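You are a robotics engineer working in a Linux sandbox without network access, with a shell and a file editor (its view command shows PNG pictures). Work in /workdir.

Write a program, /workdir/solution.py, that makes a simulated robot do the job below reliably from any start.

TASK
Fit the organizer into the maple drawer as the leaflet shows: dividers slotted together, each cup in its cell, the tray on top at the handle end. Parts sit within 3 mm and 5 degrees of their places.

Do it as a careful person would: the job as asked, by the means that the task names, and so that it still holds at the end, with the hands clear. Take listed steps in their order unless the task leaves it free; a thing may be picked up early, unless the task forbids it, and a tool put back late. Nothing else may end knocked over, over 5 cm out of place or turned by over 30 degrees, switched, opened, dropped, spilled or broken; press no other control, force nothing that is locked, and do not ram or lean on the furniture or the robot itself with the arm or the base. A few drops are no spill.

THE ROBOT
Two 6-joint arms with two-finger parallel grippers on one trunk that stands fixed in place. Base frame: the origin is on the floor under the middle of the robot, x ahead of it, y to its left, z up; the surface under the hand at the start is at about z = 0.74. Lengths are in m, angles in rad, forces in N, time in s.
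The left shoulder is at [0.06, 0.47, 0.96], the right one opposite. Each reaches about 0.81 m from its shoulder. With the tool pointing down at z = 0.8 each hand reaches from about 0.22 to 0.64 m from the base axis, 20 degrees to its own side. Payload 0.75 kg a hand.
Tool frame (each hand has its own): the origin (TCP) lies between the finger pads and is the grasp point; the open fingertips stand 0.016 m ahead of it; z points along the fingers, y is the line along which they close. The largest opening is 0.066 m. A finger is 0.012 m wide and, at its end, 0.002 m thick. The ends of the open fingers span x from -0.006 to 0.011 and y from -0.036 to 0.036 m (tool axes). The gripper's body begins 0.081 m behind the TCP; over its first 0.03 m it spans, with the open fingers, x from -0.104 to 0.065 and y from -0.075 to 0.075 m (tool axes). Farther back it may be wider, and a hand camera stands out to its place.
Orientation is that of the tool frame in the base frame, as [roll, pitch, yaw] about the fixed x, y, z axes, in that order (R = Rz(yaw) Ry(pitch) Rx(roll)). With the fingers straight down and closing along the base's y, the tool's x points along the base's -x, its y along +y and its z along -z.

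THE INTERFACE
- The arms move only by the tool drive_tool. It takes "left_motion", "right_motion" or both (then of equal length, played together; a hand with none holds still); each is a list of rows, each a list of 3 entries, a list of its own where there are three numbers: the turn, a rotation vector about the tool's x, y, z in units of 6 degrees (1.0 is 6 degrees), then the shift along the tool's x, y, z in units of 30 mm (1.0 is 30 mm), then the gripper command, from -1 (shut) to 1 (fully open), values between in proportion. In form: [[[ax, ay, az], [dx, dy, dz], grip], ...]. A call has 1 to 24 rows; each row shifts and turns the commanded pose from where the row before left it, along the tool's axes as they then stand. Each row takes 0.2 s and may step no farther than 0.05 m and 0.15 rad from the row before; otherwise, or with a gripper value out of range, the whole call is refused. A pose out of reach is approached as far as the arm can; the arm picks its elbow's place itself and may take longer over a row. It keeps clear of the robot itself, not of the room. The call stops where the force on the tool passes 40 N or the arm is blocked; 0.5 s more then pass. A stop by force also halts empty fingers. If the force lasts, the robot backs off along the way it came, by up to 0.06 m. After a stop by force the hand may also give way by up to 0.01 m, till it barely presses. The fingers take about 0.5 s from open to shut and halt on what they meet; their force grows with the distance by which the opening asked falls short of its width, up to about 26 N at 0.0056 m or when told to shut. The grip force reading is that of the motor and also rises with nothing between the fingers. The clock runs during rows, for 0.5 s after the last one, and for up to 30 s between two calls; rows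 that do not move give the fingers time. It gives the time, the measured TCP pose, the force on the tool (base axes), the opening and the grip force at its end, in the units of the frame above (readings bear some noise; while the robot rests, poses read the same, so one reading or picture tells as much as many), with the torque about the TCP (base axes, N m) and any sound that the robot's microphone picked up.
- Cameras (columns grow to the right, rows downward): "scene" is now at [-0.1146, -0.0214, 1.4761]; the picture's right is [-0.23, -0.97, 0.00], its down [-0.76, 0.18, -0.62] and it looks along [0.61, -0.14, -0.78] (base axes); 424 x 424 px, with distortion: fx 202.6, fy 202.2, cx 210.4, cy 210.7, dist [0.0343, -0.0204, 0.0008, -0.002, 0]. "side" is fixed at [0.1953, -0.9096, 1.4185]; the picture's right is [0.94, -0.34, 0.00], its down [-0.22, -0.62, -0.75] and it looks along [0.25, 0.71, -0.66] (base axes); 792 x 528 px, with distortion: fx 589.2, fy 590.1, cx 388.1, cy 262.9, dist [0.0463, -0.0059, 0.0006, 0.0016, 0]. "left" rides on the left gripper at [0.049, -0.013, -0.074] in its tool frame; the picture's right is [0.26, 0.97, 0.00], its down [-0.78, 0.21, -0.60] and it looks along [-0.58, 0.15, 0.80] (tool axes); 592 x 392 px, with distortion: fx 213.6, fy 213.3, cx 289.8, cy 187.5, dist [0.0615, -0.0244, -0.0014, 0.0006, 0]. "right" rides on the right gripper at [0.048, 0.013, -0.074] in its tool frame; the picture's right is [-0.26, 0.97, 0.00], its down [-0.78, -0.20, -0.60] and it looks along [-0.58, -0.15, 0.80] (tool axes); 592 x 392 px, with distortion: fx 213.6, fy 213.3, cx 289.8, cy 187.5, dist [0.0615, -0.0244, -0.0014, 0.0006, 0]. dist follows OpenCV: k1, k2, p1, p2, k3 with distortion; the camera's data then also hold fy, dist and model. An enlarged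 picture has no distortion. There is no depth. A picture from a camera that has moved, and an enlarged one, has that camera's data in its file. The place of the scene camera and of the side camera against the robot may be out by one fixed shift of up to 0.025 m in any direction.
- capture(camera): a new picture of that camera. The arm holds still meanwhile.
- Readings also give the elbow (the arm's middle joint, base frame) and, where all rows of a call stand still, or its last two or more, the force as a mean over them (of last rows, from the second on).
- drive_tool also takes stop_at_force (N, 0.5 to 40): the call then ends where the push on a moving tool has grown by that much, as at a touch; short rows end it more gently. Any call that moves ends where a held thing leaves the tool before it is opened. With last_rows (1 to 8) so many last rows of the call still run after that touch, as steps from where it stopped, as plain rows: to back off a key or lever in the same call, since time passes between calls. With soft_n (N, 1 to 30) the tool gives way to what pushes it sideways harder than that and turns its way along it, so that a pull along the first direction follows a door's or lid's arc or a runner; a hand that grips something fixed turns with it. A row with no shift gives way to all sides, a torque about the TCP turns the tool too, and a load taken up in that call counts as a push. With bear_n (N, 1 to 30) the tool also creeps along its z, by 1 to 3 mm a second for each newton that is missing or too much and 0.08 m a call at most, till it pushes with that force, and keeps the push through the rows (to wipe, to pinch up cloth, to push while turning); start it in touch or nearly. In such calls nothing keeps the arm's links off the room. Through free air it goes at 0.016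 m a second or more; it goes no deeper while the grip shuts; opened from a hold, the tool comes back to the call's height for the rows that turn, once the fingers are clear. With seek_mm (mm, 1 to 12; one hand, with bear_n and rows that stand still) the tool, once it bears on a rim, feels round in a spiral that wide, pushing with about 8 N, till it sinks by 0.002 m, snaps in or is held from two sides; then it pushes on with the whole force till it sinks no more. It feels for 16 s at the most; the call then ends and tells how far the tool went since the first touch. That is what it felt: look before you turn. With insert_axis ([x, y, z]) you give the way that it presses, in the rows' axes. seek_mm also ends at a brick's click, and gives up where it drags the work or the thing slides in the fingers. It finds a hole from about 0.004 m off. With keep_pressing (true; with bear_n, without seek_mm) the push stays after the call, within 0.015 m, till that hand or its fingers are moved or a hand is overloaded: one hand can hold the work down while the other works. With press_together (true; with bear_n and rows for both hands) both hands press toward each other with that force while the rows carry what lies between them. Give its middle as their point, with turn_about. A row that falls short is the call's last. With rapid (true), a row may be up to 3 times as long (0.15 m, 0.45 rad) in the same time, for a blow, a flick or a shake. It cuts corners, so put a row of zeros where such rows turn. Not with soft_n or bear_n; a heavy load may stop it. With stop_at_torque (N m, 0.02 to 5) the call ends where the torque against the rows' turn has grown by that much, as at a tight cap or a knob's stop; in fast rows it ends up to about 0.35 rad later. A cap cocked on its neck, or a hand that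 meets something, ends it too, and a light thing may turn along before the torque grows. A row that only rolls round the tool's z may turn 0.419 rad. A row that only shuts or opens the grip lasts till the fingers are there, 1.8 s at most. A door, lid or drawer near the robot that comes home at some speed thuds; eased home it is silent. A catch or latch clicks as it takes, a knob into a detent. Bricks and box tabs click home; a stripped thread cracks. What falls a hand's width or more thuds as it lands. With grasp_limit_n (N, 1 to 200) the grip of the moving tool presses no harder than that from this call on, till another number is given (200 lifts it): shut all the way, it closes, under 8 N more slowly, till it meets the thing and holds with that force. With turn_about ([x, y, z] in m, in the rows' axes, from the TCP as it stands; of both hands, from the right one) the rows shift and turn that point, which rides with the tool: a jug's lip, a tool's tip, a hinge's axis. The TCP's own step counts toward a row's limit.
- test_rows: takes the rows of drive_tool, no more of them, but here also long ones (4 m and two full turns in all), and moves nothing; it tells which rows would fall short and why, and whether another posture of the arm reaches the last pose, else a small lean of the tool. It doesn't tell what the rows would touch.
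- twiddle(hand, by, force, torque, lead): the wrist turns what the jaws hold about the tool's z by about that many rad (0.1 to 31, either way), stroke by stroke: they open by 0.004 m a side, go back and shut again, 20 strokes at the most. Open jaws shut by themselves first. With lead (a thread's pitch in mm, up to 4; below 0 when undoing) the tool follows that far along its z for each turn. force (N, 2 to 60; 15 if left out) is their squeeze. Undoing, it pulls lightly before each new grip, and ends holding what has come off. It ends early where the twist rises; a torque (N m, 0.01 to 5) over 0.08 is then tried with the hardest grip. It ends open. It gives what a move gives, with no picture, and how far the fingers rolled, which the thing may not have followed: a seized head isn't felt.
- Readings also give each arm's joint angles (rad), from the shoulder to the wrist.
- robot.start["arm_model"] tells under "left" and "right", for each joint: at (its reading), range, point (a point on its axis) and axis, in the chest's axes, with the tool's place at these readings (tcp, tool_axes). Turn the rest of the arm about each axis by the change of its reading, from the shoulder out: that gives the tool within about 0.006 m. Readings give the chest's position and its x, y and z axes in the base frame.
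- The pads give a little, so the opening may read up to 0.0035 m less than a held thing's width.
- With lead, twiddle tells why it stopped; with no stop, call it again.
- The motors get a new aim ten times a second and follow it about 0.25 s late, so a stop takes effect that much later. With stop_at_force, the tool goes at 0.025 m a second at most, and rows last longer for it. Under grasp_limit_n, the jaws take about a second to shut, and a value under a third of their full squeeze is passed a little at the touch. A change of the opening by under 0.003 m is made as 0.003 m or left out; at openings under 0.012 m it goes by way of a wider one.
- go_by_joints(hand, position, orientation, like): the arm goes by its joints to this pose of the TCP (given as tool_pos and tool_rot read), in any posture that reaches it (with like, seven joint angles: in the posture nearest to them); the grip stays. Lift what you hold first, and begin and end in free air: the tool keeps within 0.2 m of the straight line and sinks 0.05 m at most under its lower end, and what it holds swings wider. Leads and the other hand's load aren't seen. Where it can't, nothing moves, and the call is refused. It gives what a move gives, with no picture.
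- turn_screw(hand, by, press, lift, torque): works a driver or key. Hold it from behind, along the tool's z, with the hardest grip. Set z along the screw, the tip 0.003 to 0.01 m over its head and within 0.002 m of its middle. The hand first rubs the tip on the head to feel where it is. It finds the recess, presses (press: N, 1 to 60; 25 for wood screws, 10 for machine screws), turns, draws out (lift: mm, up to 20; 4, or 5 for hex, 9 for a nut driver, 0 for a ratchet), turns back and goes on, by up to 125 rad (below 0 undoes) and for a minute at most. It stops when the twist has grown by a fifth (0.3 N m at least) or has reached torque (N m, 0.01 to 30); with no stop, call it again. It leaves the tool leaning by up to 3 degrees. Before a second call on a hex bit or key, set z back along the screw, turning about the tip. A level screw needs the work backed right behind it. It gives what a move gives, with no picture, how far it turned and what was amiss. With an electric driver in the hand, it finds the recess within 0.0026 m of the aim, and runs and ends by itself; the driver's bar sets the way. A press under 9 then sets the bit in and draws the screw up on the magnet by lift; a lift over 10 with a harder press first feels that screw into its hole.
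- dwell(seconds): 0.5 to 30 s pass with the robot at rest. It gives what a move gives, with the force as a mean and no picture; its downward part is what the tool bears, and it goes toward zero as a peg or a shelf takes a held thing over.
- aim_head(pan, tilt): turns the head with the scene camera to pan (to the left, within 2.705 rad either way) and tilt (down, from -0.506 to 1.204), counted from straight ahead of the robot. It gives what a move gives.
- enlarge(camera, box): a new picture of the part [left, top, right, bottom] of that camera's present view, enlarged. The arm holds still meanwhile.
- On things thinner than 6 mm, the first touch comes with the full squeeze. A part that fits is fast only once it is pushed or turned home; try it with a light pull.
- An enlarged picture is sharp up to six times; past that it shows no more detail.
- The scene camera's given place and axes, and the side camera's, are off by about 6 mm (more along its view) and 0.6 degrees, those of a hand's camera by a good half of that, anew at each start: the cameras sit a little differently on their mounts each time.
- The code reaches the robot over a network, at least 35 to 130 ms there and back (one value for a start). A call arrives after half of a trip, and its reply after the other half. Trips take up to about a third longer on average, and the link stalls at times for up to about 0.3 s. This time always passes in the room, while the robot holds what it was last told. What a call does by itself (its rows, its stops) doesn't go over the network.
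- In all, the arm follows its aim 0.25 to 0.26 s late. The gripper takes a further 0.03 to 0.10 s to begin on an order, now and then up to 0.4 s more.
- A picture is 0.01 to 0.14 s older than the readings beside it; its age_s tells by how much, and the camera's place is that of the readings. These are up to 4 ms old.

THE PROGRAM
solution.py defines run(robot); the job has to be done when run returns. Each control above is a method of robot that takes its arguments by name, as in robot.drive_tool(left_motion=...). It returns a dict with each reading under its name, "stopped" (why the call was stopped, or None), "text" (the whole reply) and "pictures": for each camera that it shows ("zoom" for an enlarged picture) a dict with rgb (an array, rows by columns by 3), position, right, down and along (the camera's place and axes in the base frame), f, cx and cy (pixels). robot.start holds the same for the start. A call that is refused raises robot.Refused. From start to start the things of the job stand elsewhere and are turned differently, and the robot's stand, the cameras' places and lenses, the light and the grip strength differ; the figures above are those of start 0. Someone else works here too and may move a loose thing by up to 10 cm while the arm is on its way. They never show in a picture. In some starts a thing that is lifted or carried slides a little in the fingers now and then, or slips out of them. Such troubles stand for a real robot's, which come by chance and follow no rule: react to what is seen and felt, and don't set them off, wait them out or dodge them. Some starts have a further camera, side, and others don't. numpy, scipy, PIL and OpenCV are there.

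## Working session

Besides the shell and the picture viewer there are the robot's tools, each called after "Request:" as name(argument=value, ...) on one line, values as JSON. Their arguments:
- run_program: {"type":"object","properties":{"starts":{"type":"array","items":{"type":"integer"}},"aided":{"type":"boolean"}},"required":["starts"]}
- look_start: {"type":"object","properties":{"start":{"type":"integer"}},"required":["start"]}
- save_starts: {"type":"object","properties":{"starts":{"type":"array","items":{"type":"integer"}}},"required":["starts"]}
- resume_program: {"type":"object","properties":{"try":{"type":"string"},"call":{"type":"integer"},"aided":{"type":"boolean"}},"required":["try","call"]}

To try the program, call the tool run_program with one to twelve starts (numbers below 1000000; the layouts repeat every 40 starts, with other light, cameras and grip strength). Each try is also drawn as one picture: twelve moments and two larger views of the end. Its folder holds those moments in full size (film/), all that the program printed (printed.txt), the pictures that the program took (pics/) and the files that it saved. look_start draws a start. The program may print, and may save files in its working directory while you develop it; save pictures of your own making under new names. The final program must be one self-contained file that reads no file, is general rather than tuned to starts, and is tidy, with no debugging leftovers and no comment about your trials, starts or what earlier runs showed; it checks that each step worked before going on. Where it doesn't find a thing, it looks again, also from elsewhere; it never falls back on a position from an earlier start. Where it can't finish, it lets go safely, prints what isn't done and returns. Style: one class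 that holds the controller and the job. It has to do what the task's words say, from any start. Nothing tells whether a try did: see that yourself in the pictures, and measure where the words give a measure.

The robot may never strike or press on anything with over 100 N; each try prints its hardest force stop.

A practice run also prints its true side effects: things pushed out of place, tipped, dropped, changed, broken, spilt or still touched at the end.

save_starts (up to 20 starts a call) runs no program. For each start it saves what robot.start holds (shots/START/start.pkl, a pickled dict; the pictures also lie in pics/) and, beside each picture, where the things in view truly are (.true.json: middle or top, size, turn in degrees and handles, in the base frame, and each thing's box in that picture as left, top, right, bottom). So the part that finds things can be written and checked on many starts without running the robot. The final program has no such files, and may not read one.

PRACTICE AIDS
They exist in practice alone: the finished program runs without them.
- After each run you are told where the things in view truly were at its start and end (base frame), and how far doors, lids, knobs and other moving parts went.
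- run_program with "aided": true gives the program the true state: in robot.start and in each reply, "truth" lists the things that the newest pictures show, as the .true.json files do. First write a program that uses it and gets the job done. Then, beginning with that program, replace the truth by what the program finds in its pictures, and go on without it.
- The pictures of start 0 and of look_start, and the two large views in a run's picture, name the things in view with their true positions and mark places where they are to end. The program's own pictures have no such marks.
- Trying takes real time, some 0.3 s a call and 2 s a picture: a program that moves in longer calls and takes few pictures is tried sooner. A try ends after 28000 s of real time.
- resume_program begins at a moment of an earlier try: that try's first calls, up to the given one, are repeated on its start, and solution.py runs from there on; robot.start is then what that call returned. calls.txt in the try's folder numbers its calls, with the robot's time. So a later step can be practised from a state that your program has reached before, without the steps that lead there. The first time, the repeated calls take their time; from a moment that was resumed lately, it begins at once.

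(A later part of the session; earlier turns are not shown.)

```bash
cd /workdir && cat src/a_geom.py src/b_vision.py
```

```text
"""Fit the organizer into the maple drawer: dividers, cups, then the tray.

The parts are known by their drawings. Their edges are matched in the pictures,
and one Kalman filter keeps their poses together with the errors of the cameras
and of the arms' joints. Every step is planned on that estimate and then checked.
"""
from collections import Counter
from contextlib import suppress
from copy import deepcopy
from functools import cache, partial
from itertools import product
from types import SimpleNamespace as Record

import cv2
import numpy as np
from scipy.spatial import cKDTree
from scipy.spatial.transform import Rotation

MM = 1e-3
DEG = np.pi / 180
UP = np.array([0.0, 0.0, 1.0])
HANDS = ("left", "right")
PARTNER = dict(zip(HANDS, HANDS[::-1]))
TABLE_Z = 0.74
WORK_AREA = np.array([(0.22, 0.82), (-0.76, 0.58)])


# ---------------------------------------------------------------- rigid motions

def rot(vector):
    return Rotation.from_rotvec(vector).as_matrix()


def rotvec(matrix):
    return Rotation.from_matrix(matrix).as_rotvec()


def frame(position=(0, 0, 0), axes=np.eye(3)):
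    pose = np.eye(4)
    pose[:3, :3], pose[:3, 3] = axes, position
    return pose


def flat(x, y, z, yaw=0.0):
    return frame((x, y, z), rot(UP * yaw))


def inv(pose):
    return frame(-pose[:3, :3].T @ pose[:3, 3], pose[:3, :3].T)


def apply(pose, points):
    """Points carried by a pose, or by each of a stack of poses."""
    shift = pose[:3, 3] if pose.ndim == 2 else pose[..., None, :3, 3]
    return np.asarray(points) @ np.swapaxes(pose[..., :3, :3], -1, -2) + shift


def nudge(pose, twist):
    """The pose shifted, and turned about its own origin, in base axes."""
    return frame(pose[:3, 3] + twist[:3], rot(twist[3:]) @ pose[:3, :3])


def offset(start, end):
    """The twist that nudges one pose onto another."""
    return np.r_[end[:3, 3] - start[:3, 3], rotvec(end[:3, :3] @ start[:3, :3].T)]


def lifted(pose, height):
    return frame(UP * height) @ pose


def levelled(pose):
    return flat(*pose[:3, 3], np.arctan2(pose[1, 0], pose[0, 0]))


def adjoint(pose):
    """Carries a twist from the pose's own frame to the base frame."""
    axes = pose[:3, :3]
    return np.block([[axes, np.cross(pose[:3, 3], axes.T).T], [np.zeros((3, 3)), axes]])


def spread(shift, turn):
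    """Six standard deviations from millimetres and degrees."""
    return np.r_[np.ones(3) * shift * MM, np.ones(3) * turn * DEG]


def eased(count):
    """Shares of a way, one for each of so many rows, with a soft start and end."""
    share = np.arange(1, count + 1) / count
    return share - 0.7 * np.sin(2 * np.pi * share) / (2 * np.pi)


def curve(controls, shares):
    """Points on the cubic Bezier curve with these four control points."""
    power = np.arange(4)
    return ([1, 3, 3, 1] * shares[:, None] ** power * (1 - shares[:, None]) ** power[::-1]) @ controls


# ---------------------------------------------------------------- the parts' drawings (mm)

TABLE, MAPLE, WALNUT, WHITE, BLUE = range(5)
# Brightness, yellowness and blueness of each material's side and top, against the table's.
LOOKS = np.array([
    [[0.0, 0.0, 0.0], [0.0, 0.0, 0.0]],
    [[-0.15, 0.09, -0.19], [0.45, 0.08, 0.0]],
    [[-1.0, -0.02, 0.05], [-0.2, -0.04, 0.09]],
    [[0.15, 0.02, 0.33], [0.7, 0.03, 0.23]],
    [[-0.6, 0.0, 1.37], [-0.05, 0.01, 1.02]]])
LOOK_SPREAD = np.array([0.45, 0.07, 0.3])
# The bounds within which a material's look lies.
TINTS = {
    MAPLE: ([-0.8, 0.04, -0.5], [1.5, 0.25, 0.15]),
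    WALNUT: ([-2.5, -0.2, -0.3], [-0.15, -0.02, 0.35]),
    WHITE: ([-0.35, -0.04, 0.12], [1.5, 0.08, 0.6]),
    BLUE: ([-2.0, -0.08, 0.55], [0.6, 0.09, 3.0])}


def solid(boxes, filleted=False):
    """A shape made of boxes (x, y and z spans, material, radii of the x, y and z edges). Filleted hollows show no edge."""
    spans = np.array([box[:3] for box in boxes], float) * MM
    low, high = spans.min(2), spans.max(2)
    edges = []
    for lo, hi, box in zip(low, high, boxes):
        for a, one, two in product(range(3), (-1, 1), (-1, 1)):
            along, b, c = np.roll(np.eye(3), -a, 0)
            b, c = b * one, c * two
            corner = np.where(b + c > 0, hi, lo) * (1 - along)
            points = corner + np.arange(lo[a] + 1.5 * MM, hi[a] - 1.4 * MM, MM)[:, None] * along
            probes = points[:, None, None] + 0.2 * MM * np.array([b + c, b - c, c - b, -b - c])[:, None]
            filled = ((probes > low) & (probes < high)).all(3).any(2).sum(1)
            trim = max(box[4][:a] + box[4][a + 1:]) * MM
            straight = (points[:, a] > low[:, a].min() + trim) & (points[:, a] < high[:, a].max() - trim)
            keep = straight & np.isin(filled, 1 if filleted else (1, 3))
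            rest = np.tile(np.r_[along, b, c, len(edges)], (len(points), 1))
            edges.append(np.c_[points, rest, (filled == 1) * box[4][a] * MM][keep])
    edges = np.vstack(edges)
    return Record(low=low, high=high, material=np.array([box[3] for box in boxes]), boxes=boxes,
                  points=edges[:, :3], along=edges[:, 3:6], faces=edges[:, 6:12].reshape(-1, 2, 3),
                  edge=edges[:, 12].astype(int), taper=np.zeros((len(edges), 3)), radius=edges[:, 13],
                  corners=np.array(list(product(*zip(low.min(0), high.max(0))))))


def slotted(half, slots):
    """The spans that slots of 7 mm leave of a length."""
    ends = [-half] + [slot + side for slot in slots for side in (-3.5, 3.5)] + [half]
    return list(zip(ends[::2], ends[1::2]))


def tub(a, b, height, wall, floor, draft, material, radii):
    """An open box whose sides stand in by `draft` at the foot."""
    boxes = [((wall - a, a - wall), (wall - b, b - wall), (0, floor))]
    for s in (-1, 1):
        boxes += [((-a, a), (s * b, s * (b - wall)), (0, height)),
                  ((s * a, s * (a - wall)), (wall - b, b - wall), (0, height))]
    shape = solid([(*box, material, radii) for box in boxes], filleted=draft > 0)
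    shape.taper = draft * (1 - shape.points[:, 2:] / (height * MM)) / [a, b, np.inf]
    return shape


def drawer_shape():
    boxes = [((-154, 154), (-104, 104), (0, 8))]
    for s in (-1, 1):
        boxes += [((-162, 162), (104 * s, 112 * s), (0, 71.5)), ((154 * s, 162 * s), (-104, 104), (0, 71.5))]
        boxes += [(x, (99.8 * s, 104 * s), (8, 48)) for x in slotted(154, CROSS_SLOTS)]
        boxes += [((149.8 * s, 154 * s), y, (8, 48)) for y in slotted(99.8, LONG_SLOTS)]
    front = [((-180.5, -162), (-125, 125), (0, 100), WHITE, (2.2, 2.2, 2.2)),
             ((-217, -205), (-60, 60), (45.5, 57.5), WHITE, (6, 6, 6))]
    return solid([(*box, MAPLE, EASED) for box in boxes] + front)


def divider_shape(half, slots, whole, notched):
    boxes = [((-half, half), (-3, 3), whole)] + [(x, (-3, 3), notched) for x in slotted(half, slots)]
    return solid([(*box, WALNUT, EASED) for box in boxes])


def rack_shape():
    boxes = [((-150, 150), (-85, 85), (0, 6))]
    boxes += [((64 * s, 76 * s), y, (6, 20)) for s in (-1, 1) for y in slotted(85, RACK_SLOTS)]
    return solid([(*box, MAPLE, EASED) for box in boxes])


EASED = (0.6, 0.6, 0.6)
LONG_SLOTS, CROSS_SLOTS, RACK_SLOTS = (-35, 35), (20, 85), (-63, -21, 21, 63)
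SHAPES = {
    "drawer": drawer_shape(),
    "rack": rack_shape(),
    "long": divider_shape(153.5, CROSS_SLOTS, (0, 20), (20, 40)),
    "cross": divider_shape(103.5, LONG_SLOTS, (20, 40), (0, 20)),
    "white": tub(28, 28, 60, 3, 2.5, 2, WHITE, (1, 1, 6)),
    "blue": tub(28, 28, 60, 3, 2.5, 2, BLUE, (1, 1, 6)),
    "tray": tub(28, 103, 22, 4, 4.5, 0, WALNUT, (1.3, 1.3, 2))}


# ---------------------------------------------------------------- pictures

# The shares of its edges that pictures must show: to keep a thing that is hard to see, to measure it,
# to take it as found, and to search no further.
FAINT, CONFIRMED, FOUND, SURE = 0.3, 0.45, 0.62, 0.75
SUNK = 3 * MM


def camera_pose(picture):
    return frame(picture["position"], rot(rotvec(np.array([picture["right"], picture["down"], picture["along"]], float).T)))


def make_view(picture):
    """A picture without distortion, with its gradients and its colours in log terms."""
    rgb, f = np.ascontiguousarray(picture["rgb"]), picture["f"]
    free = np.ones(rgb.shape[:2], np.uint8)
    if "dist" in picture:
        lens, ideal = (np.array([[f, 0, picture["cx"]], [0, fy, picture["cy"]], [0, 0, 1]]) for fy in (picture["fy"], f))
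        maps = cv2.initUndistortRectifyMap(lens, np.array(picture["dist"], float), None, ideal, rgb.shape[1::-1], cv2.CV_32FC1)
        rgb = cv2.remap(rgb, *maps, cv2.INTER_CUBIC, borderMode=cv2.BORDER_REPLICATE)
        free = cv2.erode(cv2.remap(free, *maps, cv2.INTER_NEAREST), np.ones((3, 3)))
    smooth = cv2.GaussianBlur(rgb.astype(np.float32), (0, 0), 0.8)
    red, green, blue = np.log(smooth + 8).transpose(2, 0, 1)
    bright = (red + green + blue) / 3
    # Shade warms every colour; the terms in `bright` take that out.
    look = np.dstack([bright, green - (red + blue) / 2 + 0.06 * bright, blue - red - 0.45 * bright])
    return Record(rgb=rgb, f=f, centre=np.array([picture["cx"], picture["cy"]]), free=free, pose=camera_pose(picture),
                  gx=cv2.Sobel(smooth, -1, 1, 0) / 8, gy=cv2.Sobel(smooth, -1, 0, 1) / 8, look=look)


def stitch(tiles):
    """Enlarged pictures of one camera, joined into one."""
    f = np.mean([tile["f"] for tile in tiles])
    centres = np.array([[tile["cx"], tile["cy"]] for tile in tiles])
    centre = centres.max(0)
    size = (centre - centres.min(0) + tiles[0]["rgb"].shape[1::-1]).astype(int)
    rgb = np.zeros((size[1], size[0], 3), np.uint8)
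    for tile, own in zip(tiles, centres):
        scale = f / tile["f"]
        cv2.warpAffine(np.ascontiguousarray(tile["rgb"]), np.c_[np.eye(2) * scale, centre - scale * own],
                       tuple(size.tolist()), rgb, cv2.INTER_LINEAR, cv2.BORDER_TRANSPARENT)
    return dict(tiles[0], rgb=rgb, f=f, cx=centre[0], cy=centre[1])


def project(view, points):
    """The pixels and depths of points."""
    local = apply(inv(view.pose), points)
    return view.centre + view.f * local[..., :2] / np.maximum(local[..., 2:], MM), local[..., 2]


def sample(image, pixels):
    return cv2.remap(image, pixels.astype(np.float32), None, cv2.INTER_LINEAR)


def cast(view, pixels, bodies, favourite, shrink=0.0):
    """What the pixels would show: depth, material, face and whether that face looks up.

    The favourite body still shows where it is reckoned to be sunk a little into another."""
    rays = np.c_[(pixels - view.centre) / view.f, np.ones(len(pixels))] @ view.pose[:3, :3].T
    every = np.arange(len(rays))
    depth, material = np.full(len(rays), 9.0), np.full(len(rays), TABLE)
    face, top = np.full(len(rays), -1), np.ones(len(rays), int)
    for k, (shape, pose) in enumerate(bodies):
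        eye, way = apply(inv(pose), view.pose[:3, 3]), (rays @ pose[:3, :3])[:, None] + 1e-12
        ends = (shape.low + shrink - eye) / way, (shape.high - shrink - eye) / way
        entry = np.minimum(*ends)
        reach = entry.max(2)
        reach[(reach > np.maximum(*ends).min(2)) | (reach < 0)] = np.inf
        box = reach.argmin(1)
        reach = reach[every, box] + SUNK * (k != favourite)
        hit = reach < depth
        axis = entry[every, box].argmax(1)[hit]
        depth[hit], material[hit] = reach[hit], shape.material[box[hit]]
        face[hit], top[hit] = 3 * k + axis, np.abs(pose[2, axis]) > 0.7
    return depth, material, face, top


def pick(record, keep):
    return Record(**{name: values[keep] for name, values in vars(record).items()})


def join(records):
    return Record(**{name: np.concatenate([vars(record)[name] for record in records]) for name in vars(records[0])})


def spaced(view, points, along, gap):
    """Those points of straight edges that lie in the free part of a view, some pixels apart."""
    pixel, depth = project(view, points)
    tangent = project(view, points + along * MM)[0] - pixel
    step = np.linalg.norm(tangent, axis=1) + 1e-9
    keep = (depth > 0.03) & (pixel > 4).all(1) & (pixel < np.array(view.free.shape[::-1]) - 5).all(1)
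    keep[keep] = view.free[pixel[keep, 1].astype(int), pixel[keep, 0].astype(int)]
    keep &= np.diff(np.cumsum(step * keep) // gap, prepend=-1) > 0
    return pick(Record(index=np.arange(len(points)), point=points, pixel=pixel, depth=depth,
                       normal=tangent[:, ::-1] * [-1, 1] / step[:, None]), keep)


def outline(view, bodies, k, gap=8, clean=True):
    """The visible edges of one of the bodies, each with the change of colour expected across it."""
    shape, pose = bodies[k]
    e = spaced(view, apply(pose, shape.points), shape.along @ pose[:3, :3].T, gap)
    e = pick(e, cast(view, e.pixel, bodies, k, 0.05 * MM)[0] > e.depth - 0.1 * MM)
    across = np.vstack([e.pixel + side * e.normal for side in (-2, -0.3, 0.3, 2)])
    depth, material, face, top = (values.reshape(4, -1) for values in cast(view, across, bodies, k))
    jumps = np.diff(depth, axis=0)
    jump = np.sign(jumps[1]) * (np.abs(jumps[1]) > np.abs(jumps[::2]).max(0) + SUNK + MM)
    e.sides, e.edge = material[[0, 3]].T, shape.edge[e.index]
    e.change = LOOKS[material[3], top[3]] - LOOKS[material[0], top[0]]
    e.change[:, 0] -= 0.4 * jump * ~e.change.any(1)
    keep = e.change.any(1)
    if clean:
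        keep &= (face[0] == face[1]) & (face[2] == face[3]) & (material[0] == material[1]) & (material[2] == material[3])
    # A rounded edge shows where the line of sight grazes it, or else at its middle.
    faces, radius = shape.faces[e.index] @ pose[:3, :3].T, shape.radius[e.index]
    facing = np.einsum("nfi,ni->nf", faces, view.pose[:3, 3] - e.point)
    grazed = facing.prod(1) < 0
    share = np.where(grazed[:, None], np.abs(facing[:, ::-1]), 1.0)
    share /= np.linalg.norm(share, axis=1, keepdims=True)
    e.point = apply(pose, (shape.points * (1 - shape.taper))[e.index]) + np.einsum("n,nf,nfi->ni", radius, share - 1, faces)
    e.pixel = project(view, e.point)[0]
    return pick(e, keep & (grazed | (radius < 2.5 * MM)))


def agreement(seen, expected):
    """How well a change of colour agrees with the expected one, from -1 to 1."""
    seen, expected = seen / LOOK_SPREAD, expected / LOOK_SPREAD
    return (seen * expected).sum(-1) / np.sqrt(((seen ** 2).sum(-1) + 0.01) * ((expected ** 2).sum(-1) + 0.25))


def edges_near(view, e, reach, keep):
    """For each edge point, the likeliest edges across it in the picture: distances and weights."""
    steps = np.arange(-reach - 3, reach + 4)
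    normal, tangent = e.normal[:, None], e.normal[:, None, ::-1] * [1, -1]
    line = e.pixel[:, None] + steps[:, None] * normal
    gx, gy, look, free = (np.mean([sample(image, line + side * tangent) for side in (-3, -1, 1, 3)], 0)
                          for image in (view.gx, view.gy, view.look, view.free.astype(np.float32)))
    across, along = (np.linalg.norm(gx * way[..., :1] + gy * way[..., 1:], axis=2) for way in (normal, tangent))
    before, here, after = across[:, 2:-4], across[:, 3:-3], across[:, 4:-2]
    peak = (here > before) & (here >= after) & (free[:, 1:-5] > 0.99) & (free[:, 5:-1] > 0.99)
    distance = steps[3:-3] + peak * 0.5 * (before - after) / np.minimum(before - 2 * here + after, -1e-6)
    colour = agreement(look[:, 5:-1] - look[:, 1:-5], e.change[:, None])
    weight = (peak * here ** 2 / (here ** 2 + 12) * np.exp(-0.5 * (along[:, 3:-3] / (0.25 * here + 0.7)) ** 2)
              / (1 + np.exp(0.6 - 6 * colour)))
    best = np.argsort(-weight, 1)[:, :keep]
    return np.take_along_axis(distance, best, 1), np.take_along_axis(weight, best, 1)


def slots_shown(view, divider, others):
    """How well a picture bears out a divider's slots: above zero for, below zero against."""
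    shape, e = divider[0], outline(view, [divider, *others], 0, 5)
    e = pick(e, (shape.along[e.index, 0] == 0) & (np.abs(shape.points[e.index, 0]) < shape.high.max() - 5 * MM))
    if not len(e.index):
        return 0.0
    weight = edges_near(view, e, int(np.clip(3 * MM * view.f / e.depth.mean(), 2, 20)), 1)[1][:, 0]
    _, edge, size = np.unique(e.edge, return_inverse=True, return_counts=True)
    return (weight - 0.25) @ size[edge] ** -0.5


def blueness(view, cup, others):
    """The log ratio of blue to red just inside a cup's visible edges."""
    e = outline(view, [cup, *others], 0, 4)
    inside = (e.pixel[:, None] + [[-2.5], [2.5]] * e.normal[:, None])[e.sides == cup[0].material[0]]
    column, row = inside.clip(0, np.array(view.free.shape[::-1]) - 1).astype(int).T
    red, _, blue = np.log(view.rgb[row, column] + 8.0).T
    return blue - red


def sight(views, bodies, root, state, limit):
    """The edge points of the first bodies in all views, how they move with the state, and the pictures' edges near them."""
    parts = []
    for v, (view, twists) in enumerate(zip(views, root)):
        moved = [(shape, nudge(pose, own @ state)) for (shape, pose), own in zip(bodies, twists)] + bodies[len(twists):]
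        for k, own in enumerate(twists):
            e = outline(view, moved, k)
            count, pair = len(e.index), v * len(twists) + k
            if count:
                pull = np.c_[e.normal * view.f, -(e.normal * (e.pixel - view.centre)).sum(1)]
                pull = pull / e.depth[:, None] @ view.pose[:3, :3].T
                e.gain = np.c_[pull, np.cross(e.point - moved[k][1][:3, 3], pull)] @ own
                doubt = np.percentile(np.linalg.norm(e.gain, axis=1), 80)
                e.distance, e.weight = edges_near(view, e, int(np.clip(3 * min(doubt, limit) + 3, 5, 70)), 5 if limit > 5 else 3)
                e.pair, e.doubt, e.edge = np.full(count, pair), np.full(count, doubt), e.edge + 1000 * pair
                e.noise = (0.2 * MM * view.f / e.depth) ** 2
                parts.append(e)
    return join(parts) if parts else None


def match(e, state, limit, starts):
    """Slides edge points onto the pictures' edges, from several starts, within `limit` pixels."""
    gain, unit, wide = e.gain, np.eye(len(state)), np.minimum(e.doubt, limit)
    _, edge, size = np.unique(e.edge, return_inverse=True, return_counts=True)
    share = size[edge] ** -0.5
    moves = np.random.default_rng(0).normal(size=(starts if wide.max() > 1.2 else 1, len(state))) * (wide / e.doubt).min()
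    moves[0] = 0
    for blur in np.maximum(np.outer(0.75 ** np.arange(13), np.maximum(0.35 * wide, 1)), np.sqrt(0.8 + e.noise)):
        miss = e.distance - (moves @ gain.T)[..., None]
        odds = e.weight * np.exp(-0.5 * (miss / blur[:, None]) ** 2)
        trust = share / (odds.sum(2) + 0.1) / blur ** 2
        stiffness = (gain.T * (odds.sum(2) * trust)[:, None]) @ gain + unit
        push = ((odds * miss).sum(2) * trust) @ gain - state - moves
        moves = moves + 1.3 * np.linalg.solve(stiffness, push[..., None])[..., 0]
    merit = (np.log1p(odds.max(2) / 0.1) - 0.7) @ share - 0.5 * ((state + moves) ** 2).sum(1)
    results = []
    for k in np.argsort(-merit):
        if len(results) < 3 and all(np.abs(gain @ (moves[k] - other.move)).max() > 4 for other in results):
            chosen = np.arange(len(gain)), odds[k].argmax(1)
            good = odds[k][chosen] / (odds[k][chosen] + 0.1)
            count, shown = np.bincount(e.pair), np.bincount(e.pair, good > 0.6)
            # The points of one edge share their errors, so each edge counts as two readings.
            trust = good / (0.16 + np.bincount(edge, good)[edge] / 2 * (0.06 + e.noise))
            trust *= ((shown > CONFIRMED * count) | (count < 10))[e.pair]
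            information = gain.T * trust @ gain + unit
            found = state + np.linalg.solve(information, gain.T * trust @ e.distance[chosen] - state)
            results.append(Record(state=found, move=moves[k], merit=merit[k], information=information, edges=e, good=good > 0.6))
    return results


def fit(views, bodies, root, reach):
    """The state that best lays the first bodies' edges on those of all the pictures.

    In each view each of these bodies is nudged by root[view, body] @ state; the state is a priori a unit normal."""
    beam = [Record(state=np.zeros(root.shape[-1]))]
    for limit, starts, keep in ((reach, 64, 3), (min(reach, 5), 16, 2), (1.5, 1, 1), (1.0, 1, 1)):
        sights = [(sight(views, bodies, root, guess.state, limit), guess.state) for guess in beam]
        results = [result for e, state in sights if e for result in match(e, state, limit, starts)]
        results.sort(key=lambda result: -result.merit)
        if not results:
            return None
        beam = [result for result in results[:keep] if result.merit > results[0].merit - 30]
    best, pairs = beam[0], root.shape[:2]
    best.count, good = (np.bincount(best.edges.pair, values, np.prod(pairs)).reshape(pairs) for values in (None, best.good))
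    best.share = good / np.maximum(best.count, 1)
    return best
```

```bash
cd /workdir && cat src/c_arm.py src/z_dev.py; cat dev/lib.py dev/ed.py dev/t40.py
```

```text
# ---------------------------------------------------------------- arms

JOINTS = [0, 1, 3, 4, 5, 6]
FINGERTIP = np.array([5, 0, 16]) * MM
FULL_OPENING = 0.066
BENT = 0.5  # the elbow's least angle


def links(chain, angles):
    """How each of the six links has moved from where it is with all joints at zero."""
    turns = rot((angles[..., None] * chain.axes).reshape(-1, 3)).reshape(*angles.shape, 3, 3)
    poses = np.zeros((*angles.shape, 4, 4))
    poses[..., :3, :3], poses[..., 3, 3] = turns, 1
    poses[..., :3, 3] = chain.points - (turns @ chain.points[..., None])[..., 0]
    for k in range(1, 6):
        poses[..., k, :, :] = poses[..., k - 1, :, :] @ poses[..., k, :, :]
    return poses


def forward(chain, angles):
    return links(chain, angles)[..., 5, :, :] @ chain.tool


def screws(chain, angles):
    """The joints' axes as twists about the base frame's origin, in columns."""
    poses = links(chain, angles)
    axes = (poses[:, :3, :3] @ chain.axes[..., None])[..., 0]
    return np.c_[np.cross(apply(poses, chain.points[:, None])[:, 0], axes), axes].T


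def make_chain(model, chest):
    axes, points, angles, limits = (np.array(model[key])[JOINTS] for key in ("axis", "point", "at", "range"))
    chain = Record(axes=axes / np.linalg.norm(axes, axis=1, keepdims=True), points=points + chest)
    back = links(chain, -angles)
    return Record(axes=(back[:, :3, :3] @ chain.axes[..., None])[..., 0], limits=limits,
                  points=apply(back, chain.points[:, None])[:, 0],
                  tool=back[5] @ frame(model["tcp"] + chest, rot(rotvec(np.transpose(model["tool_axes"])))))


def inverse(chain, poses):
    """The joint angles, elbow up, for tool poses; the elbow is straight where they are out of reach."""
    shoulder, elbow, wrist = chain.points[[1, 2, 4]]
    motion = (poses @ inv(chain.tool)).reshape(-1, 4, 4)
    x, y, z = (apply(motion, wrist[None])[:, 0] - shoulder).T
    upper, lower = elbow - shoulder, wrist - elbow
    a, b = np.linalg.norm(upper), np.linalg.norm(lower)
    bend = np.arccos(np.clip((x * x + y * y + z * z - a * a - b * b) / (2 * a * b), -1, 1))
    rise = np.arctan2(np.hypot(x, y), z) - np.arctan2(b * np.sin(bend), a + b * np.cos(bend))
    angles = np.zeros((len(motion), 6))
    angles[:, 0] = np.arctan2(y, x) * np.sign(chain.axes[0, 2])
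    angles[:, 1] = rise - np.arctan2(upper[0], upper[2])
    angles[:, 2] = rise + bend - np.arctan2(lower[0], lower[2]) - angles[:, 1]
    basis = np.c_[chain.axes[3], chain.axes[4], np.cross(chain.axes[3], chain.axes[4])]
    rest = basis.T @ np.swapaxes(links(chain, angles)[:, 2, :3, :3], 1, 2) @ motion[:, :3, :3] @ basis
    angles[:, 3] = np.arctan2(rest[:, 1, 0], -rest[:, 2, 0])
    angles[:, 4] = np.arccos(np.clip(rest[:, 0, 0], -1, 1))
    angles[:, 5] = np.arctan2(rest[:, 0, 1], rest[:, 0, 2]) * np.sign(chain.axes[5] @ chain.axes[3])
    return angles.reshape(*poses.shape[:-2], 6)


def strain(chain, angles):
    """How awkward a posture is; infinite near the ends of the joints' travel or of the reach."""
    low, high = chain.limits.T + np.outer([1, -1], [0.08, 0.04, 0.08, 0.08, 0.08, 0.08])
    low[2], low[3], high[3], low[4] = BENT, -2.0, 2.0, 0.25
    elbow, forearm, roll = angles[..., 2], angles[..., 3], angles[..., 5]
    cost = (np.maximum(1.0 - elbow, 0) / 0.35) ** 2 + 0.3 * forearm ** 2 + 4 * np.maximum(np.abs(roll) - 2.6, 0) ** 2
    return np.where(((angles > low) & (angles < high)).all(-1), cost, np.inf)


def wedge(near, far, gap=6):
    """Points on the hull of two rectangles (x span, y span, z), given in mm."""
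    ends = np.array([[[x, y, z] for x in xs for y in ys] for xs, ys, z in (near, far)], float).reshape(2, 2, 2, 3)
    counts = [int(np.linalg.norm(np.diff(ends, axis=k), axis=-1).max() / gap) + 2 for k in range(3)]
    grid = np.array(list(product(*(np.linspace(0, 1, count) for count in counts))))
    weights = np.stack([1 - grid, grid], 2)[(grid % 1 == 0).any(1)]
    return np.einsum("na,nb,nc,abci->ni", weights[:, 0], weights[:, 1], weights[:, 2], ends) * MM


FINGER = [wedge(((0, 10), (0, 2), 16), ((-11, 17), (3, 14), -13), 7),
          wedge(((-11, 17), (3, 14), -13), ((-23, 24), (6, 26), -42), 11),
          wedge(((-26, 27), (6, 27), -42), ((-28, 29), (8, 28), -78), 15)]
PALM = [wedge(((-21, 21), (-77, 77), -78), ((-21, 21), (-77, 77), -104), 16),
        wedge(((-39, 33), (-30, 30), -87), ((-39, 25), (-30, 30), -220), 25),
        wedge(((-104, -96), (-22, 22), -95), ((-114, -39), (-22, 22), -122), 20),
        wedge(((-114, -39), (-22, 22), -122), ((-85, -39), (-22, 22), -142), 25)]
LENS = wedge(((50, 60), (3, 23), -69), ((36, 68), (3, 23), -90), 15)


def gripper(hand, opening):
    """The gripper's convex pieces as points in the tool's frame."""
    fingers = [(piece + [0, opening / 2, 0]) * [1, side, 1] for piece in FINGER for side in (-1, 1)]
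    return fingers + PALM + [LENS * [1, 1 if hand == "right" else -1, 1]]


def gripper_points(hand, opening):
    """The gripper's points and the room that each is to be given."""
    points = np.vstack(gripper(hand, opening))
    return points, np.interp(points[:, 2], [-0.08, 0.0], [8 * MM, 2 * MM])


def limbs(chain, angles):
    """Points along the middle of the upper arm and the forearm."""
    poses = links(chain, angles)
    shoulder, elbow, wrist = (apply(poses[..., k, :, :], chain.points[k:k + 1]) for k in (1, 2, 4))
    share = np.linspace(0, 1, 8)[:, None]
    return np.concatenate([shoulder + share * (elbow - shoulder), elbow + share * (wrist - elbow)], -2)


def pointing(position, target, roll=0.0):
    """The tool's pose with its fingers toward a target."""
    way = np.subtract(target, position)
    axis = np.cross(-UP, way)
    lean = axis / np.linalg.norm(axis) * np.arctan2(np.linalg.norm(axis), -way[2])
    return frame(position, rot(lean) @ np.diag([-1.0, 1, -1]) @ rot(UP * roll))


def distance(points, bodies, far=0.03):
    """Each point's distance from the nearest body, negative inside, and `far` at the most."""
    columns = points.reshape(-1, 3).T.astype(np.float32, order="C")
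    result = np.full(columns.shape[1], far)
    for shape, pose in bodies:
        back, lows, highs = map(np.float32, (inv(pose), shape.low[..., None], shape.high[..., None]))
        local = back[:3, :3] @ columns + back[:3, 3:]
        near = ((local > lows.min(0) - far) & (local < highs.max(0) + far)).all(0)
        local, best = local.compress(near, 1), result[near]
        for low, high in zip(lows, highs):
            out = np.maximum(low - local, local - high)
            best = np.minimum(best, np.sqrt((np.maximum(out, 0) ** 2).sum(0)) + np.minimum(out.max(0), 0))
        result[near] = best
    return result.reshape(points.shape[:-1])


def block(x, y, z):
    return Record(low=np.array([[x[0], y[0], z[0]]]), high=np.array([[x[1], y[1], z[1]]])), np.eye(4)


# ---------------------------------------------------------------- grasps and places

def make_grasps(kind):
    """Every way to hold a part: the tool's pose in the part's frame, the width held, the opening to come with, a cost."""
    x, y, z = np.eye(3)
    leans = np.arange(-50, 51, 5)
    places = []  # the fingertips' place, the closing axis, the side that the hand comes from, width, opening
    if kind in DIVIDERS:
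        half = SHAPES[kind].high[:, 0].max() / MM
        for a in np.arange(-140, 141, 10):
            if abs(a) < half - 10 and all(abs(a - slot) > 9 for slot in (CROSS_SLOTS if kind == "long" else LONG_SLOTS)):
                places.append(((a, 0, 17), y, z, 6, 26))
                if a % 20 == 0:
                    places += [((a, 0, 23), y, -z, 6, 26)] + [((a, -1.5 * s, 20), z, s * y, 40, 52) for s in (-1, 1)]
    elif kind == "drawer":
        places += [((a, 108 * s, 56), y, z, 8, 30) for a in np.arange(-120, 61, 20) for s in (-1, 1)]
        places += [((158, a, 56), x, z, 8, 30) for a in (-60, 0, 60)] + [((-171, a, 86), x, z, 18, 40) for a in (-60, 0, 60)]
    elif kind == "tray":
        for a in np.arange(-80, 81, 20):
            places += [((0, a, 9), x, z, 56, 66), ((0, a, 13), x, -z, 56, 66)]
            places += [((26 * s, a, 11), x, z, 4, 22) for s in (-1, 1)]
            places += [((14 * s, a, 11), z, s * x, 22, 44) for s in (-1, 1)]
    else:
        for across, other in ((x, y), (y, x)):
            places += [(44 * z, across, z, 55, 66), (16 * z, across, -z, 53, 66)]
            places += [(50 * z + a * other, across, z, 56, 66) for a in (-12, 0, 12)]
            places += [(44 * z + 26 * s * across + a * other, across, z, 3, 22) for s in (-1, 1) for a in (-8, 0, 8)]
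            places += [(25 * z + 8 * s * other, across, s * other, 54, 66) for s in (-1, 1)]
    found = []
    for (tip, closing, side, width, opening), flip in product(places, (-1, 1)):
        axes = np.c_[np.cross(flip * closing, -side), flip * closing, -side] @ rot(np.outer(leans * DEG, y))
        poses = np.array([frame(np.array(tip) * MM, turned) for turned in axes]) @ frame(-FINGERTIP)
        points = apply(poses, gripper_points("left", opening * MM)[0])
        free = distance(points, [(SHAPES[kind], np.eye(4))], 4 * MM).min(1) > 3 * MM
        lever = np.hypot(*tip[:2]) * SHAPES[kind].corners.max() / 0.008
        cost = (leans / 40) ** 2 + (lever * MM) ** 2
        cost += 0.5 * (width < 5) + 3 * (side[2] < 0.5) + 1.5 * (kind in CUPS and tip[2] > 48)
        found += [(pose, width * MM, opening * MM, own) for pose, own in zip(poses[free], cost[free])]
    return Record(**dict(zip(("pose", "width", "opening", "cost"), map(np.array, zip(*found)))))


def crowding(hand, few, many):
    """How much each of a few grasps by one hand (rows) is in the way of each of many by the other."""
    clouds = np.array([apply(pose, gripper_points(PARTNER[hand], opening)[0][::3])
                       for pose, opening in zip(many.pose, many.opening)])
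    trees = [cKDTree(apply(pose, gripper_points(hand, opening)[0])) for pose, opening in zip(few.pose, few.opening)]
    gaps = np.array([tree.query(clouds, distance_upper_bound=0.05)[0].min(1) for tree in trees]).reshape(len(trees), len(clouds))
    return np.where(gaps > 0.02, (np.maximum(0.04 - gaps, 0) / 0.015) ** 2, np.inf)


def cheapest(costs, count, limit=np.inf):
    order = np.argsort(costs)[:count]
    return order[costs[order] < limit]


def make_touches(spots):
    """Ways to set the shut fingertips on one of some spots from above, the first spot best, in the form of grasps."""
    poses, costs = [], []
    for (k, spot), lean, way, roll in product(enumerate(spots), (0, 0.3, 0.6), *[np.arange(8) * np.pi / 4] * 2):
        axes = rot(lean * np.array([np.cos(way), np.sin(way), 0])) @ np.diag([-1.0, 1, -1]) @ rot(UP * roll)
        poses.append(frame(spot, axes) @ frame(-FINGERTIP))
        costs.append(0.6 * k + 4 * lean ** 2 + np.cos(roll) ** 2)
    return Record(pose=np.array(poses), opening=np.zeros(len(poses)), cost=np.array(costs))


def attitudes(kind, fallen):
    """How a thing may rest on a level surface: upright, or rolled over about its length."""
    rolls = (0, 45, -45, 90, -90) if kind in DIVIDERS else (0, 90, -90, 180)
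    turned = [frame(axes=rot(np.eye(3)[int(kind == "tray")] * roll * DEG)) for roll in (rolls if fallen else [0])]
    base = 0 if kind in STANDS else 3 * MM
    return [lifted(pose, base - apply(pose, SHAPES[kind].corners)[:, 2].min()) for pose in turned]


# Each part's kind and its place in the drawer, in the leaflet's order.
PLAN = {
    "first long divider": ("long", flat(0, -0.035, 0.008)),
    "second long divider": ("long", flat(0, 0.035, 0.008)),
    "first cross divider": ("cross", flat(0.085, 0, 0.008, 90 * DEG)),
    "second cross divider": ("cross", flat(0.020, 0, 0.008, 90 * DEG)),
    "white cup": ("white", flat(0.0525, 0.069, 0.008)),
    "blue cup": ("blue", flat(0.0525, -0.069, 0.008)),
    "tray": ("tray", flat(-0.100, 0, 0.048))}
DIVIDERS, CUPS = ("long", "cross"), ("white", "blue")
STANDS = {"drawer": np.array([(0.3, 0.7), (-0.35, 0.2)]), "rack": np.array([(0.3, 0.7), (0.0, 0.55)])}
HALF_TURNS = np.array([frame(0.02 * UP, rot(np.pi * axis)) @ frame(-0.02 * UP) for axis in np.eye(4)[:, 1:]])
SYMMETRY = {"drawer": 1, "rack": 1, "long": 1, "cross": 2, "white": 4, "blue": 4, "tray": 2}


def alike(kind, pose):
    """The poses in which a part looks as it does in this one."""
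    return [pose @ flat(0, 0, 0, 2 * np.pi * k / SYMMETRY[kind]) for k in range(SYMMETRY[kind])]


# ======================= development only
import pickle, time, traceback, sys, os
np.set_printoptions(suppress=True, linewidth=220, precision=2)
_LOG = open('dev.txt', 'w')
_STATE = Record(calls=0, truth=None, n=0, t=0, fits=[], moves=[], snaps=[], looks=[])
def dlog(*a):
    print(f'[{_STATE.calls}]', *a, file=_LOG, flush=True)
def _bare(r): return {a: (b if a != 'pictures' else {c: {d: e for d, e in p.items() if d != 'rgb'} for c, p in b.items()}) for a, b in r.items()}
class _Rec:
    def __init__(s, robot):
        s._r = robot; s.start = robot.start; s.Refused = robot.Refused; s.log = []
    def __getattr__(s, name):
        def call(**k):
            r = getattr(s._r, name)(**k); _STATE.calls += 1
            if r.get('truth') and r.get('pictures'): _STATE.truth = r['truth']
            _STATE.t = r.get('time_s', _STATE.t); _STATE.reply = r
            for p in (r.get('pictures') or {}).values(): p['call'] = _STATE.calls
            s.log.append((name, k, _bare(r)))
            odd = [l for l in r.get('text', '').split('\n') if any(w in l for w in ('reach', 'short', 'sound', 'heard', 'thud'))]
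            if r.get('stopped') or odd: dlog('REPLY', name, r.get('stopped'), '|', odd)
            return r
        return call
_KIND = {'maple drawer case': 'drawer', 'long divider': 'long', 'cross divider': 'cross', 'blue organizer cup': 'blue', 'white organizer cup': 'white', 'sliding top tray': 'tray', 'divider board': 'rack'}
def _wrap(name, after=None, before=None):
    old = getattr(Fitter, name)
    def new(self, *a, **k):
        t0 = time.time(); pre = before(self, *a, **k) if before else None
        r = old(self, *a, **k)
        if after: after(self, r, time.time() - t0, pre, *a, **k)
        return r
    setattr(Fitter, name, new)
def _tw(t): return str(np.round(t / spread(1, 1), 1))
def _short(n): return ''.join(w[0] for w in n.split()) if ' ' in n else n
def _draw(v, r):
    scale = 1.5 if v.rgb.shape[1] < 700 else 1
    im = cv2.resize(v.rgb[..., ::-1], None, fx=scale, fy=scale, interpolation=cv2.INTER_CUBIC)
    m = cv2.resize(v.free.astype(np.uint8), None, fx=scale, fy=scale, interpolation=cv2.INTER_NEAREST)
    cv2.drawContours(im, cv2.findContours(m, cv2.RETR_LIST, cv2.CHAIN_APPROX_SIMPLE)[0], -1, (255, 128, 0), 1)
    if r is not None:
        for u, n, g in zip(r.edges.pixel, r.edges.normal, r.good):
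            t = n[::-1] * [1, -1]; a = (u + .5 - 2 * t) * scale - .5; b = (u + .5 + 2 * t) * scale - .5
            cv2.line(im, tuple((a * 16).astype(int).tolist()), tuple((b * 16).astype(int).tolist()), (0, 255, 0) if g else (0, 0, 255), 1, cv2.LINE_AA, 4)
    return im
def _true(self, n):
    if not _STATE.truth: return ''
    T = _STATE.truth['things'] if isinstance(_STATE.truth, dict) else _STATE.truth
    c = self.corners(n).mean(0) if n != 'drawer' else apply(self.pose(n), np.array([-.0275, 0, .05]))
    t = min((t for t in T if _KIND.get(t['name']) == self.kind[n]), key=lambda t: np.linalg.norm(c - t['centre']), default=None)
    return '' if t is None else f" vs truth {np.round((c - t['centre']) * 1e3).astype(int)} tilt {t.get('tilt')}"
def _rel(self, n):
    if n in PLAN and 'drawer' not in self.lost:
        t = offset(np.eye(4), inv(self.nearest_place(n)) @ self.pose(n))
        if np.abs(t[:2]).max() < .03:
            J = adjoint(inv(self.pose(n))) @ (self.influence(n) - self.influence('drawer'))
            return ' rel ' + _tw(t) + ' sd ' + str(np.round(np.sqrt(np.diag(J @ self.covariance @ J.T)) / spread(1, 1), 1))
    return ''
def _m1(self, r, dt, pre, views, names, *a, **k): _STATE.looks.append((r, views))
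_wrap('measure', _m1)
ESTIMATE = ('parent', 'local', 'slack', 'covariance')
def _snap(self): return deepcopy({k: vars(self)[k] for k in (*ESTIMATE, 'angles', 'width', 'lost', 'eyes', 'keep_out', 'grip', 'opening', 'focus', 'attempt')})
def _w0(self, pictures, names, *a, **k):
    _STATE.looks = []; return _snap(self)
def _w1(self, r, dt, pre, pictures, names, guesses, *a, **k):
    n = names[0]; L = _STATE.looks; best, views = [l for l in L if hasattr(l[0], 'estimate')][-1]
    if views:
        ims = []
        for j, v in enumerate(views.values()):
            sel = best.edges.pair // len(names) == j if hasattr(best, 'edges') else None
            ims.append(_draw(v, None if sel is None else Record(edges=pick(best.edges, sel), good=best.good[sel])))
        H = max(i.shape[0] for i in ims)
        cv2.imwrite(f'fit{_STATE.calls:03d}.jpg', np.hstack([cv2.copyMakeBorder(i, 0, H - i.shape[0], 0, 0, 0) for i in ims]), [cv2.IMWRITE_JPEG_QUALITY, 80])
    dlog(f'  look {dt:.1f}s', ''.join(c[0] for c in views), ' '.join(_short(x) + ':' + '/'.join(f'{100 * s:.0f}' for s in best.share[:, j]) for j, x in enumerate(names)).replace('drawer', 'D'), f'= {r[n]:.2f}',
         [round(l[0].merit) for l in L], 'inn', _tw(offset(np.eye(4), inv(pre['local'][n]) @ self.local[n])) if n not in self.lost else np.round(self.pose(n)[:3, 3], 3), _rel(self, n), _true(self, n))
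    _STATE.snaps.append(dict(call=_STATE.calls, names=list(names), pre=pre, post=_snap(self), pictures={c: {d: e for d, e in p.items() if d != 'rgb'} for c, p in pictures.items()}))
_wrap('weigh', _w1, _w0)
def _f1(self, r, dt, pre, hand, postures, *a, **k):
    c = self.chain[hand]; e = offset(forward(c, postures[-1]), forward(c, self.angles[hand]))
    dlog(f'    mv {hand[0]} n{len(postures)} d{np.linalg.norm(forward(c, postures[-1])[:3, 3] - forward(c, pre)[:3, 3]) * 1e3:.1f} err', np.round(e[:3] * 1e3, 1), 'q', np.round((self.angles[hand] - postures[-1]) * 1e3).astype(int), 'w', self.width[hand])
    _STATE.moves.append((hand, pre, postures[-1], self.angles[hand], len(postures), _STATE.calls, _STATE.t))
_wrap('follow', _f1, lambda self, hand, *a, **k: self.angles[hand].copy())
def _g(g):
    T = g.pose
    return f'tip {np.round(apply(T, FINGERTIP) * 1e3)} z {np.round(T[:3, 2], 2)} w {getattr(g, "width", 0) * 1e3:.0f}'
_wrap('plan', lambda self, r, dt, pre, name: dlog(f'PLAN {name} {dt:.1f}s cost {r.cost:.1f}', r.hand, _g(r.grasp), 'RELAY' if hasattr(r, 'relay') else f'z {r.place[2, 3]:.3f}' if r.meeting is None else f'> {_g(r.second)} at {np.round(r.meeting[:3, 3], 2)}'))
for _n in ('grasp', 'hand_over', 'put', 'calibrate', 'press', 'locate', 'install', 'inspect', 'set_down', 'forget', 'enter', 'let_go', 'drag', 'shove'):
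    _wrap(_n, None, lambda self, *a, _n=_n, **k: dlog(_n.upper(), [x for x in a if isinstance(x, (str, bool))], f't={_STATE.t}'))
_wrap('locate', None, lambda self, name, view: _STATE.snaps.append(dict(call=_STATE.calls, locate=name, pre=_snap(self))))
_wrap('calibrate', lambda self, r, dt, pre, hand: dlog('  slack', np.round(self.slack[hand] * 1e3), 'mount', _tw(offset(self.mount[hand], self.local[hand + ' camera'])), 'trim', np.round(self.trim[hand] * 1e3).tolist()))
_wrap('jaws', lambda self, r, dt, pre, hand, o: dlog('    jaws', hand, round(o, 3), self.width[hand]))
_wrap('travel', lambda self, r, dt, pre, hand, goal: dlog(f'    travel {hand} {dt:.1f}s', np.round(goal, 2)))
_print = print
def print(*a, **k):
    _print(*a, **k)
    if 'file' not in k:
        dlog('PRINT', *a); _STATE.n += 1
        if _STATE.n == _LIMIT: raise KeyError('dev abort')
_LIMIT = 12
def run(robot):
    rec = _Rec(robot); t0 = time.time(); c0 = time.process_time()
    f = Fitter(rec)
    try: f.work()
    except Exception:
        dlog(traceback.format_exc()); _print(traceback.format_exc()[-600:])
    finally:
        _print('real', round(time.time() - t0), 'cpu', round(time.process_time() - c0), 'calls', _STATE.calls, 'sim', _STATE.t)
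        pickle.dump(dict(log=rec.log, moves=_STATE.moves, snaps=_STATE.snaps, start=_bare(robot.start)), open('log.pkl', 'wb'))
import sys,json,glob,pickle,time,os
sys.path.insert(0,'/workdir')
from mos import mosaic
open('/tmp/sol_lib.py','w').write(''.join(open(_f).read() for _f in sorted(glob.glob('/workdir/src/[a-y]_*.py'))))
exec(compile(open('/tmp/sol_lib.py').read(),'/tmp/sol_lib.py','exec'))
ESTIMATE = ('parent', 'local', 'slack', 'covariance')
np.set_printoptions(suppress=True,linewidth=200,precision=3)
def load(fn):
    p=json.load(open(fn[:-4]+'.json')); p['rgb']=cv2.imread(fn)[...,::-1].copy(); return p
KIND={'maple drawer case':'drawer','long divider':'long','cross divider':'cross','blue organizer cup':'blue','white organizer cup':'white','sliding top tray':'tray','divider board':'rack'}
def tposes(things):
    out=[]
    for t in things:
        k=KIND.get(t['name'])
        if not k: continue
        y=np.radians(t['yaw']+(90 if k=='rack' else 0)); T=flat(*t['centre'][:2],t['centre'][2]-t['size'][2]/2,y)
        if k=='drawer': T=T@frame([.0275,0,0])
        out.append((k,T))
    return out
def truth(s):
    T={}
    for f in glob.glob(f'/workdir/shots/{s%40}/pics/*.true.json'):
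        for t in json.load(open(f))['things']: T[(t['name'],tuple(t['centre']))]=t
    o=tposes([T[k] for k in sorted(T)])
    if not any(k=='rack' for k,_ in o):
        d=[T for k,T in o if k in('long','cross')]; R=d[0].copy(); R[:3,3]=np.mean([T[:3,3] for T in d],0); R[2,3]=.74; o.append(('rack',R))
    return o
def draw(v,r,scale=2):
    im=cv2.resize(v.rgb[...,::-1],None,fx=scale,fy=scale,interpolation=cv2.INTER_CUBIC)
    m=cv2.resize(v.free.astype(np.uint8),None,fx=scale,fy=scale,interpolation=cv2.INTER_NEAREST)
    cs,_=cv2.findContours(m,cv2.RETR_LIST,cv2.CHAIN_APPROX_SIMPLE); cv2.drawContours(im,cs,-1,(255,128,0),1)
    if r is not None:
      for u,n,g in zip(r.edges.pixel,r.edges.normal,r.good):
        t=n[::-1]*[1,-1]; a=(u+.5-2*t)*scale-.5;b=(u+.5+2*t)*scale-.5
        cv2.line(im,tuple((a*16).astype(int).tolist()),tuple((b*16).astype(int).tolist()),(0,255,0) if g else (0,0,255),1,cv2.LINE_AA,4)
    return im
def staged(s):
    """A Fitter with the true layout of a start, arms at rest."""
    st=pickle.load(open(f'/workdir/shots/{s}/start.pkl','rb')); f=Fitter(Record(start=st)); t=dict(truth(s))
    for h in HANDS: f.angles[h]=inverse(f.chain[h], pointing(WATCH_FROM[h], (0.5, -0.08, TABLE_Z)))
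    for n in ('drawer','rack','white cup','blue cup','tray'): f.set(n,None,t[f.kind[n]],spread(1,1))
    f.lost=set(); behind=f.corners('drawer')
    f.keep_out[2:] = [block((behind[:, 0].max() + 0.07, 2), behind[:, 1].mean() + np.array([-0.3, 0.3]), (0, 1.02))]
    return f
def gdesc(g):
    T=g.pose; p=apply(T,FINGERTIP)*1e3
    return f'({p[0]:.0f},{p[1]:.0f} l{np.degrees(np.arcsin(T[0,2])):.0f} w{g.width*1e3:.0f})'
class Run:
    def __init__(s,d):
        s.d=d='/workdir/runs/'+d; s.L=L=pickle.load(open(d+'/log.pkl','rb')); st=L['start']
        for c,p in st['pictures'].items(): p['rgb']=cv2.imread(f'{d}/pics/000_{c}.png')
        s.f=Fitter(Record(start=st)); s.snaps=L['snaps']
        fs=sorted((f for f in glob.glob(d+'/pics/*.png') if not os.path.basename(f).startswith('000')),key=lambda f:int(os.path.basename(f).split('_')[0]))
        s.files=dict(zip([i+1 for i,l in enumerate(L['log']) if l[2].get('pictures')],fs))
    def pic(s,n):
        p=next(iter(s.L['log'][n-1][2]['pictures'].values())); return dict(p,rgb=cv2.imread(s.files[n])[...,::-1].copy())
    def at(s,call,which='pre'):
        sn=[x for x in s.snaps if x['call']==call and 'names' in x][0]; vars(s.f).update(deepcopy(sn[which]))
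        return s.f,{c:s.pic(p['call']) for c,p in sn['pictures'].items()},sn['names']
def sub(fn,a,b,n=1):
    s=open(fn).read(); assert s.count(a)==n,(fn,a,s.count(a)); open(fn,'w').write(s.replace(a,b))
def between(fn,a,b,new):
    s=open(fn).read(); i=s.index(a); j=s.index(b,i); open(fn,'w').write(s[:i]+new+s[j:])
A,B,W,C,D,J,Z=['/workdir/src/'+x for x in ('a_geom.py','b_vision.py','b_wsearch.py','c_arm.py','d_robot.py','e_job.py','z_dev.py')]
# replay logged looks with the present estimator: t40.py run [calls...]
from lib import *
def replay(R,sn,show=False):
    f=R.f; vars(f).update(deepcopy(sn['pre'])); pics={c:R.pic(p['call']) for c,p in sn['pictures'].items()}; names=sn['names']
    f.close_ups=lambda p: pics; f.attend=lambda *a: None; log=[]
    def m(v,n,r,f=f):
        x=Fitter.measure(f,v,n,r); log.append((x,v,deepcopy(f.local))); return x
    f.measure=m; err=''
    for h in HANDS: f.loosen(h,spread(1,.2))
    f.loosen('drawer',spread(.6,.05))
    n=names[0]; t0=time.time()
    try:
        if n in f.lost or len(pics)==1: return None
        if f.parent[n] in HANDS: f.watch(*names)
        elif len(names)==2 and names[1]=='drawer': f.inspect(n)
        else: f.confirm(names[-1])
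    except RuntimeError as e: err=str(e)
    dt=time.time()-t0
    best=[l for l in log if hasattr(l[0],'estimate')][-1]
    def rel(): return inv(f.pose('drawer'))@f.pose(n) if len(names)==2 and names[1]=='drawer' else f.pose(n)
    new=rel(); D1=f.pose('drawer'); h1={h:f.pose(h) for h in HANDS}; cur=f.estimate()
    vars(f).update(deepcopy(sn['post'])); old=rel(); D0=f.pose('drawer')
    d=offset(np.eye(4),inv(old)@new)/spread(1,1); dd=offset(D0,D1)/spread(1,1); dh=[np.linalg.norm(offset(f.pose(h),h1[h])[:3])*1e3 for h in HANDS]
    f.restore(cur)
    if show:
        ims=[]
        for k,(c,v) in enumerate(best[1].items()):
            sel=best[0].edges.pair//len(names)==k; ims.append(draw(v,Record(edges=pick(best[0].edges,sel),good=best[0].good[sel]),1.5 if v.rgb.shape[1]<700 else 1))
        H=max(i.shape[0] for i in ims); cv2.imwrite(f'/workdir/v/r{sn["call"]}.jpg',np.hstack([cv2.copyMakeBorder(i,0,H-i.shape[0],0,0,0) for i in ims]))
    return Record(d=d,dd=dd,dh=dh,dt=dt,err=err,best=best[0],merits=[round(l[0].merit) for l in log],rel=offset(np.eye(4),inv(f.nearest_place(n))@f.pose(n))/spread(1,1) if n in PLAN else None)
def line(sn,r):
    s=lambda x:' '.join(f'{v:.1f}' for v in x)
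    return f"{sn['call']} {''.join(w[0] for w in sn['names'][0].split())}+{len(sn['names'])-1} {r.dt:.1f}s {r.merits} sh {' '.join('/'.join(f'{100*x:.0f}' for x in row) for row in r.best.share.T[:2])} d[{s(r.d)}] D[{s(r.dd[[0,1,5]])}] h[{s(r.dh)}] {r.err}"+(f' rel[{s(r.rel)}]' if r.rel is not None and abs(r.rel[:2]).max()<30 else '')
if __name__=='__main__':
    R=Run(sys.argv[1]); want=list(map(int,sys.argv[2:])); seen=set(); T=0; N=0
    for sn in R.snaps:
        if 'names' not in sn or (want and sn['call'] not in want) or (sn['call'],sn['names'][0]) in seen: continue
        seen.add((sn['call'],sn['names'][0]))
        r=replay(R,sn,bool(want))
        if r is None: continue
        T+=r.dt; N+=1
        if want or r.err or np.abs(r.d).max()>1.2 or np.abs(r.dd).max()>1.2 or max(r.dh)>1.5: print(line(sn,r),flush=True)
    print('looks',N,'time',round(T))
```

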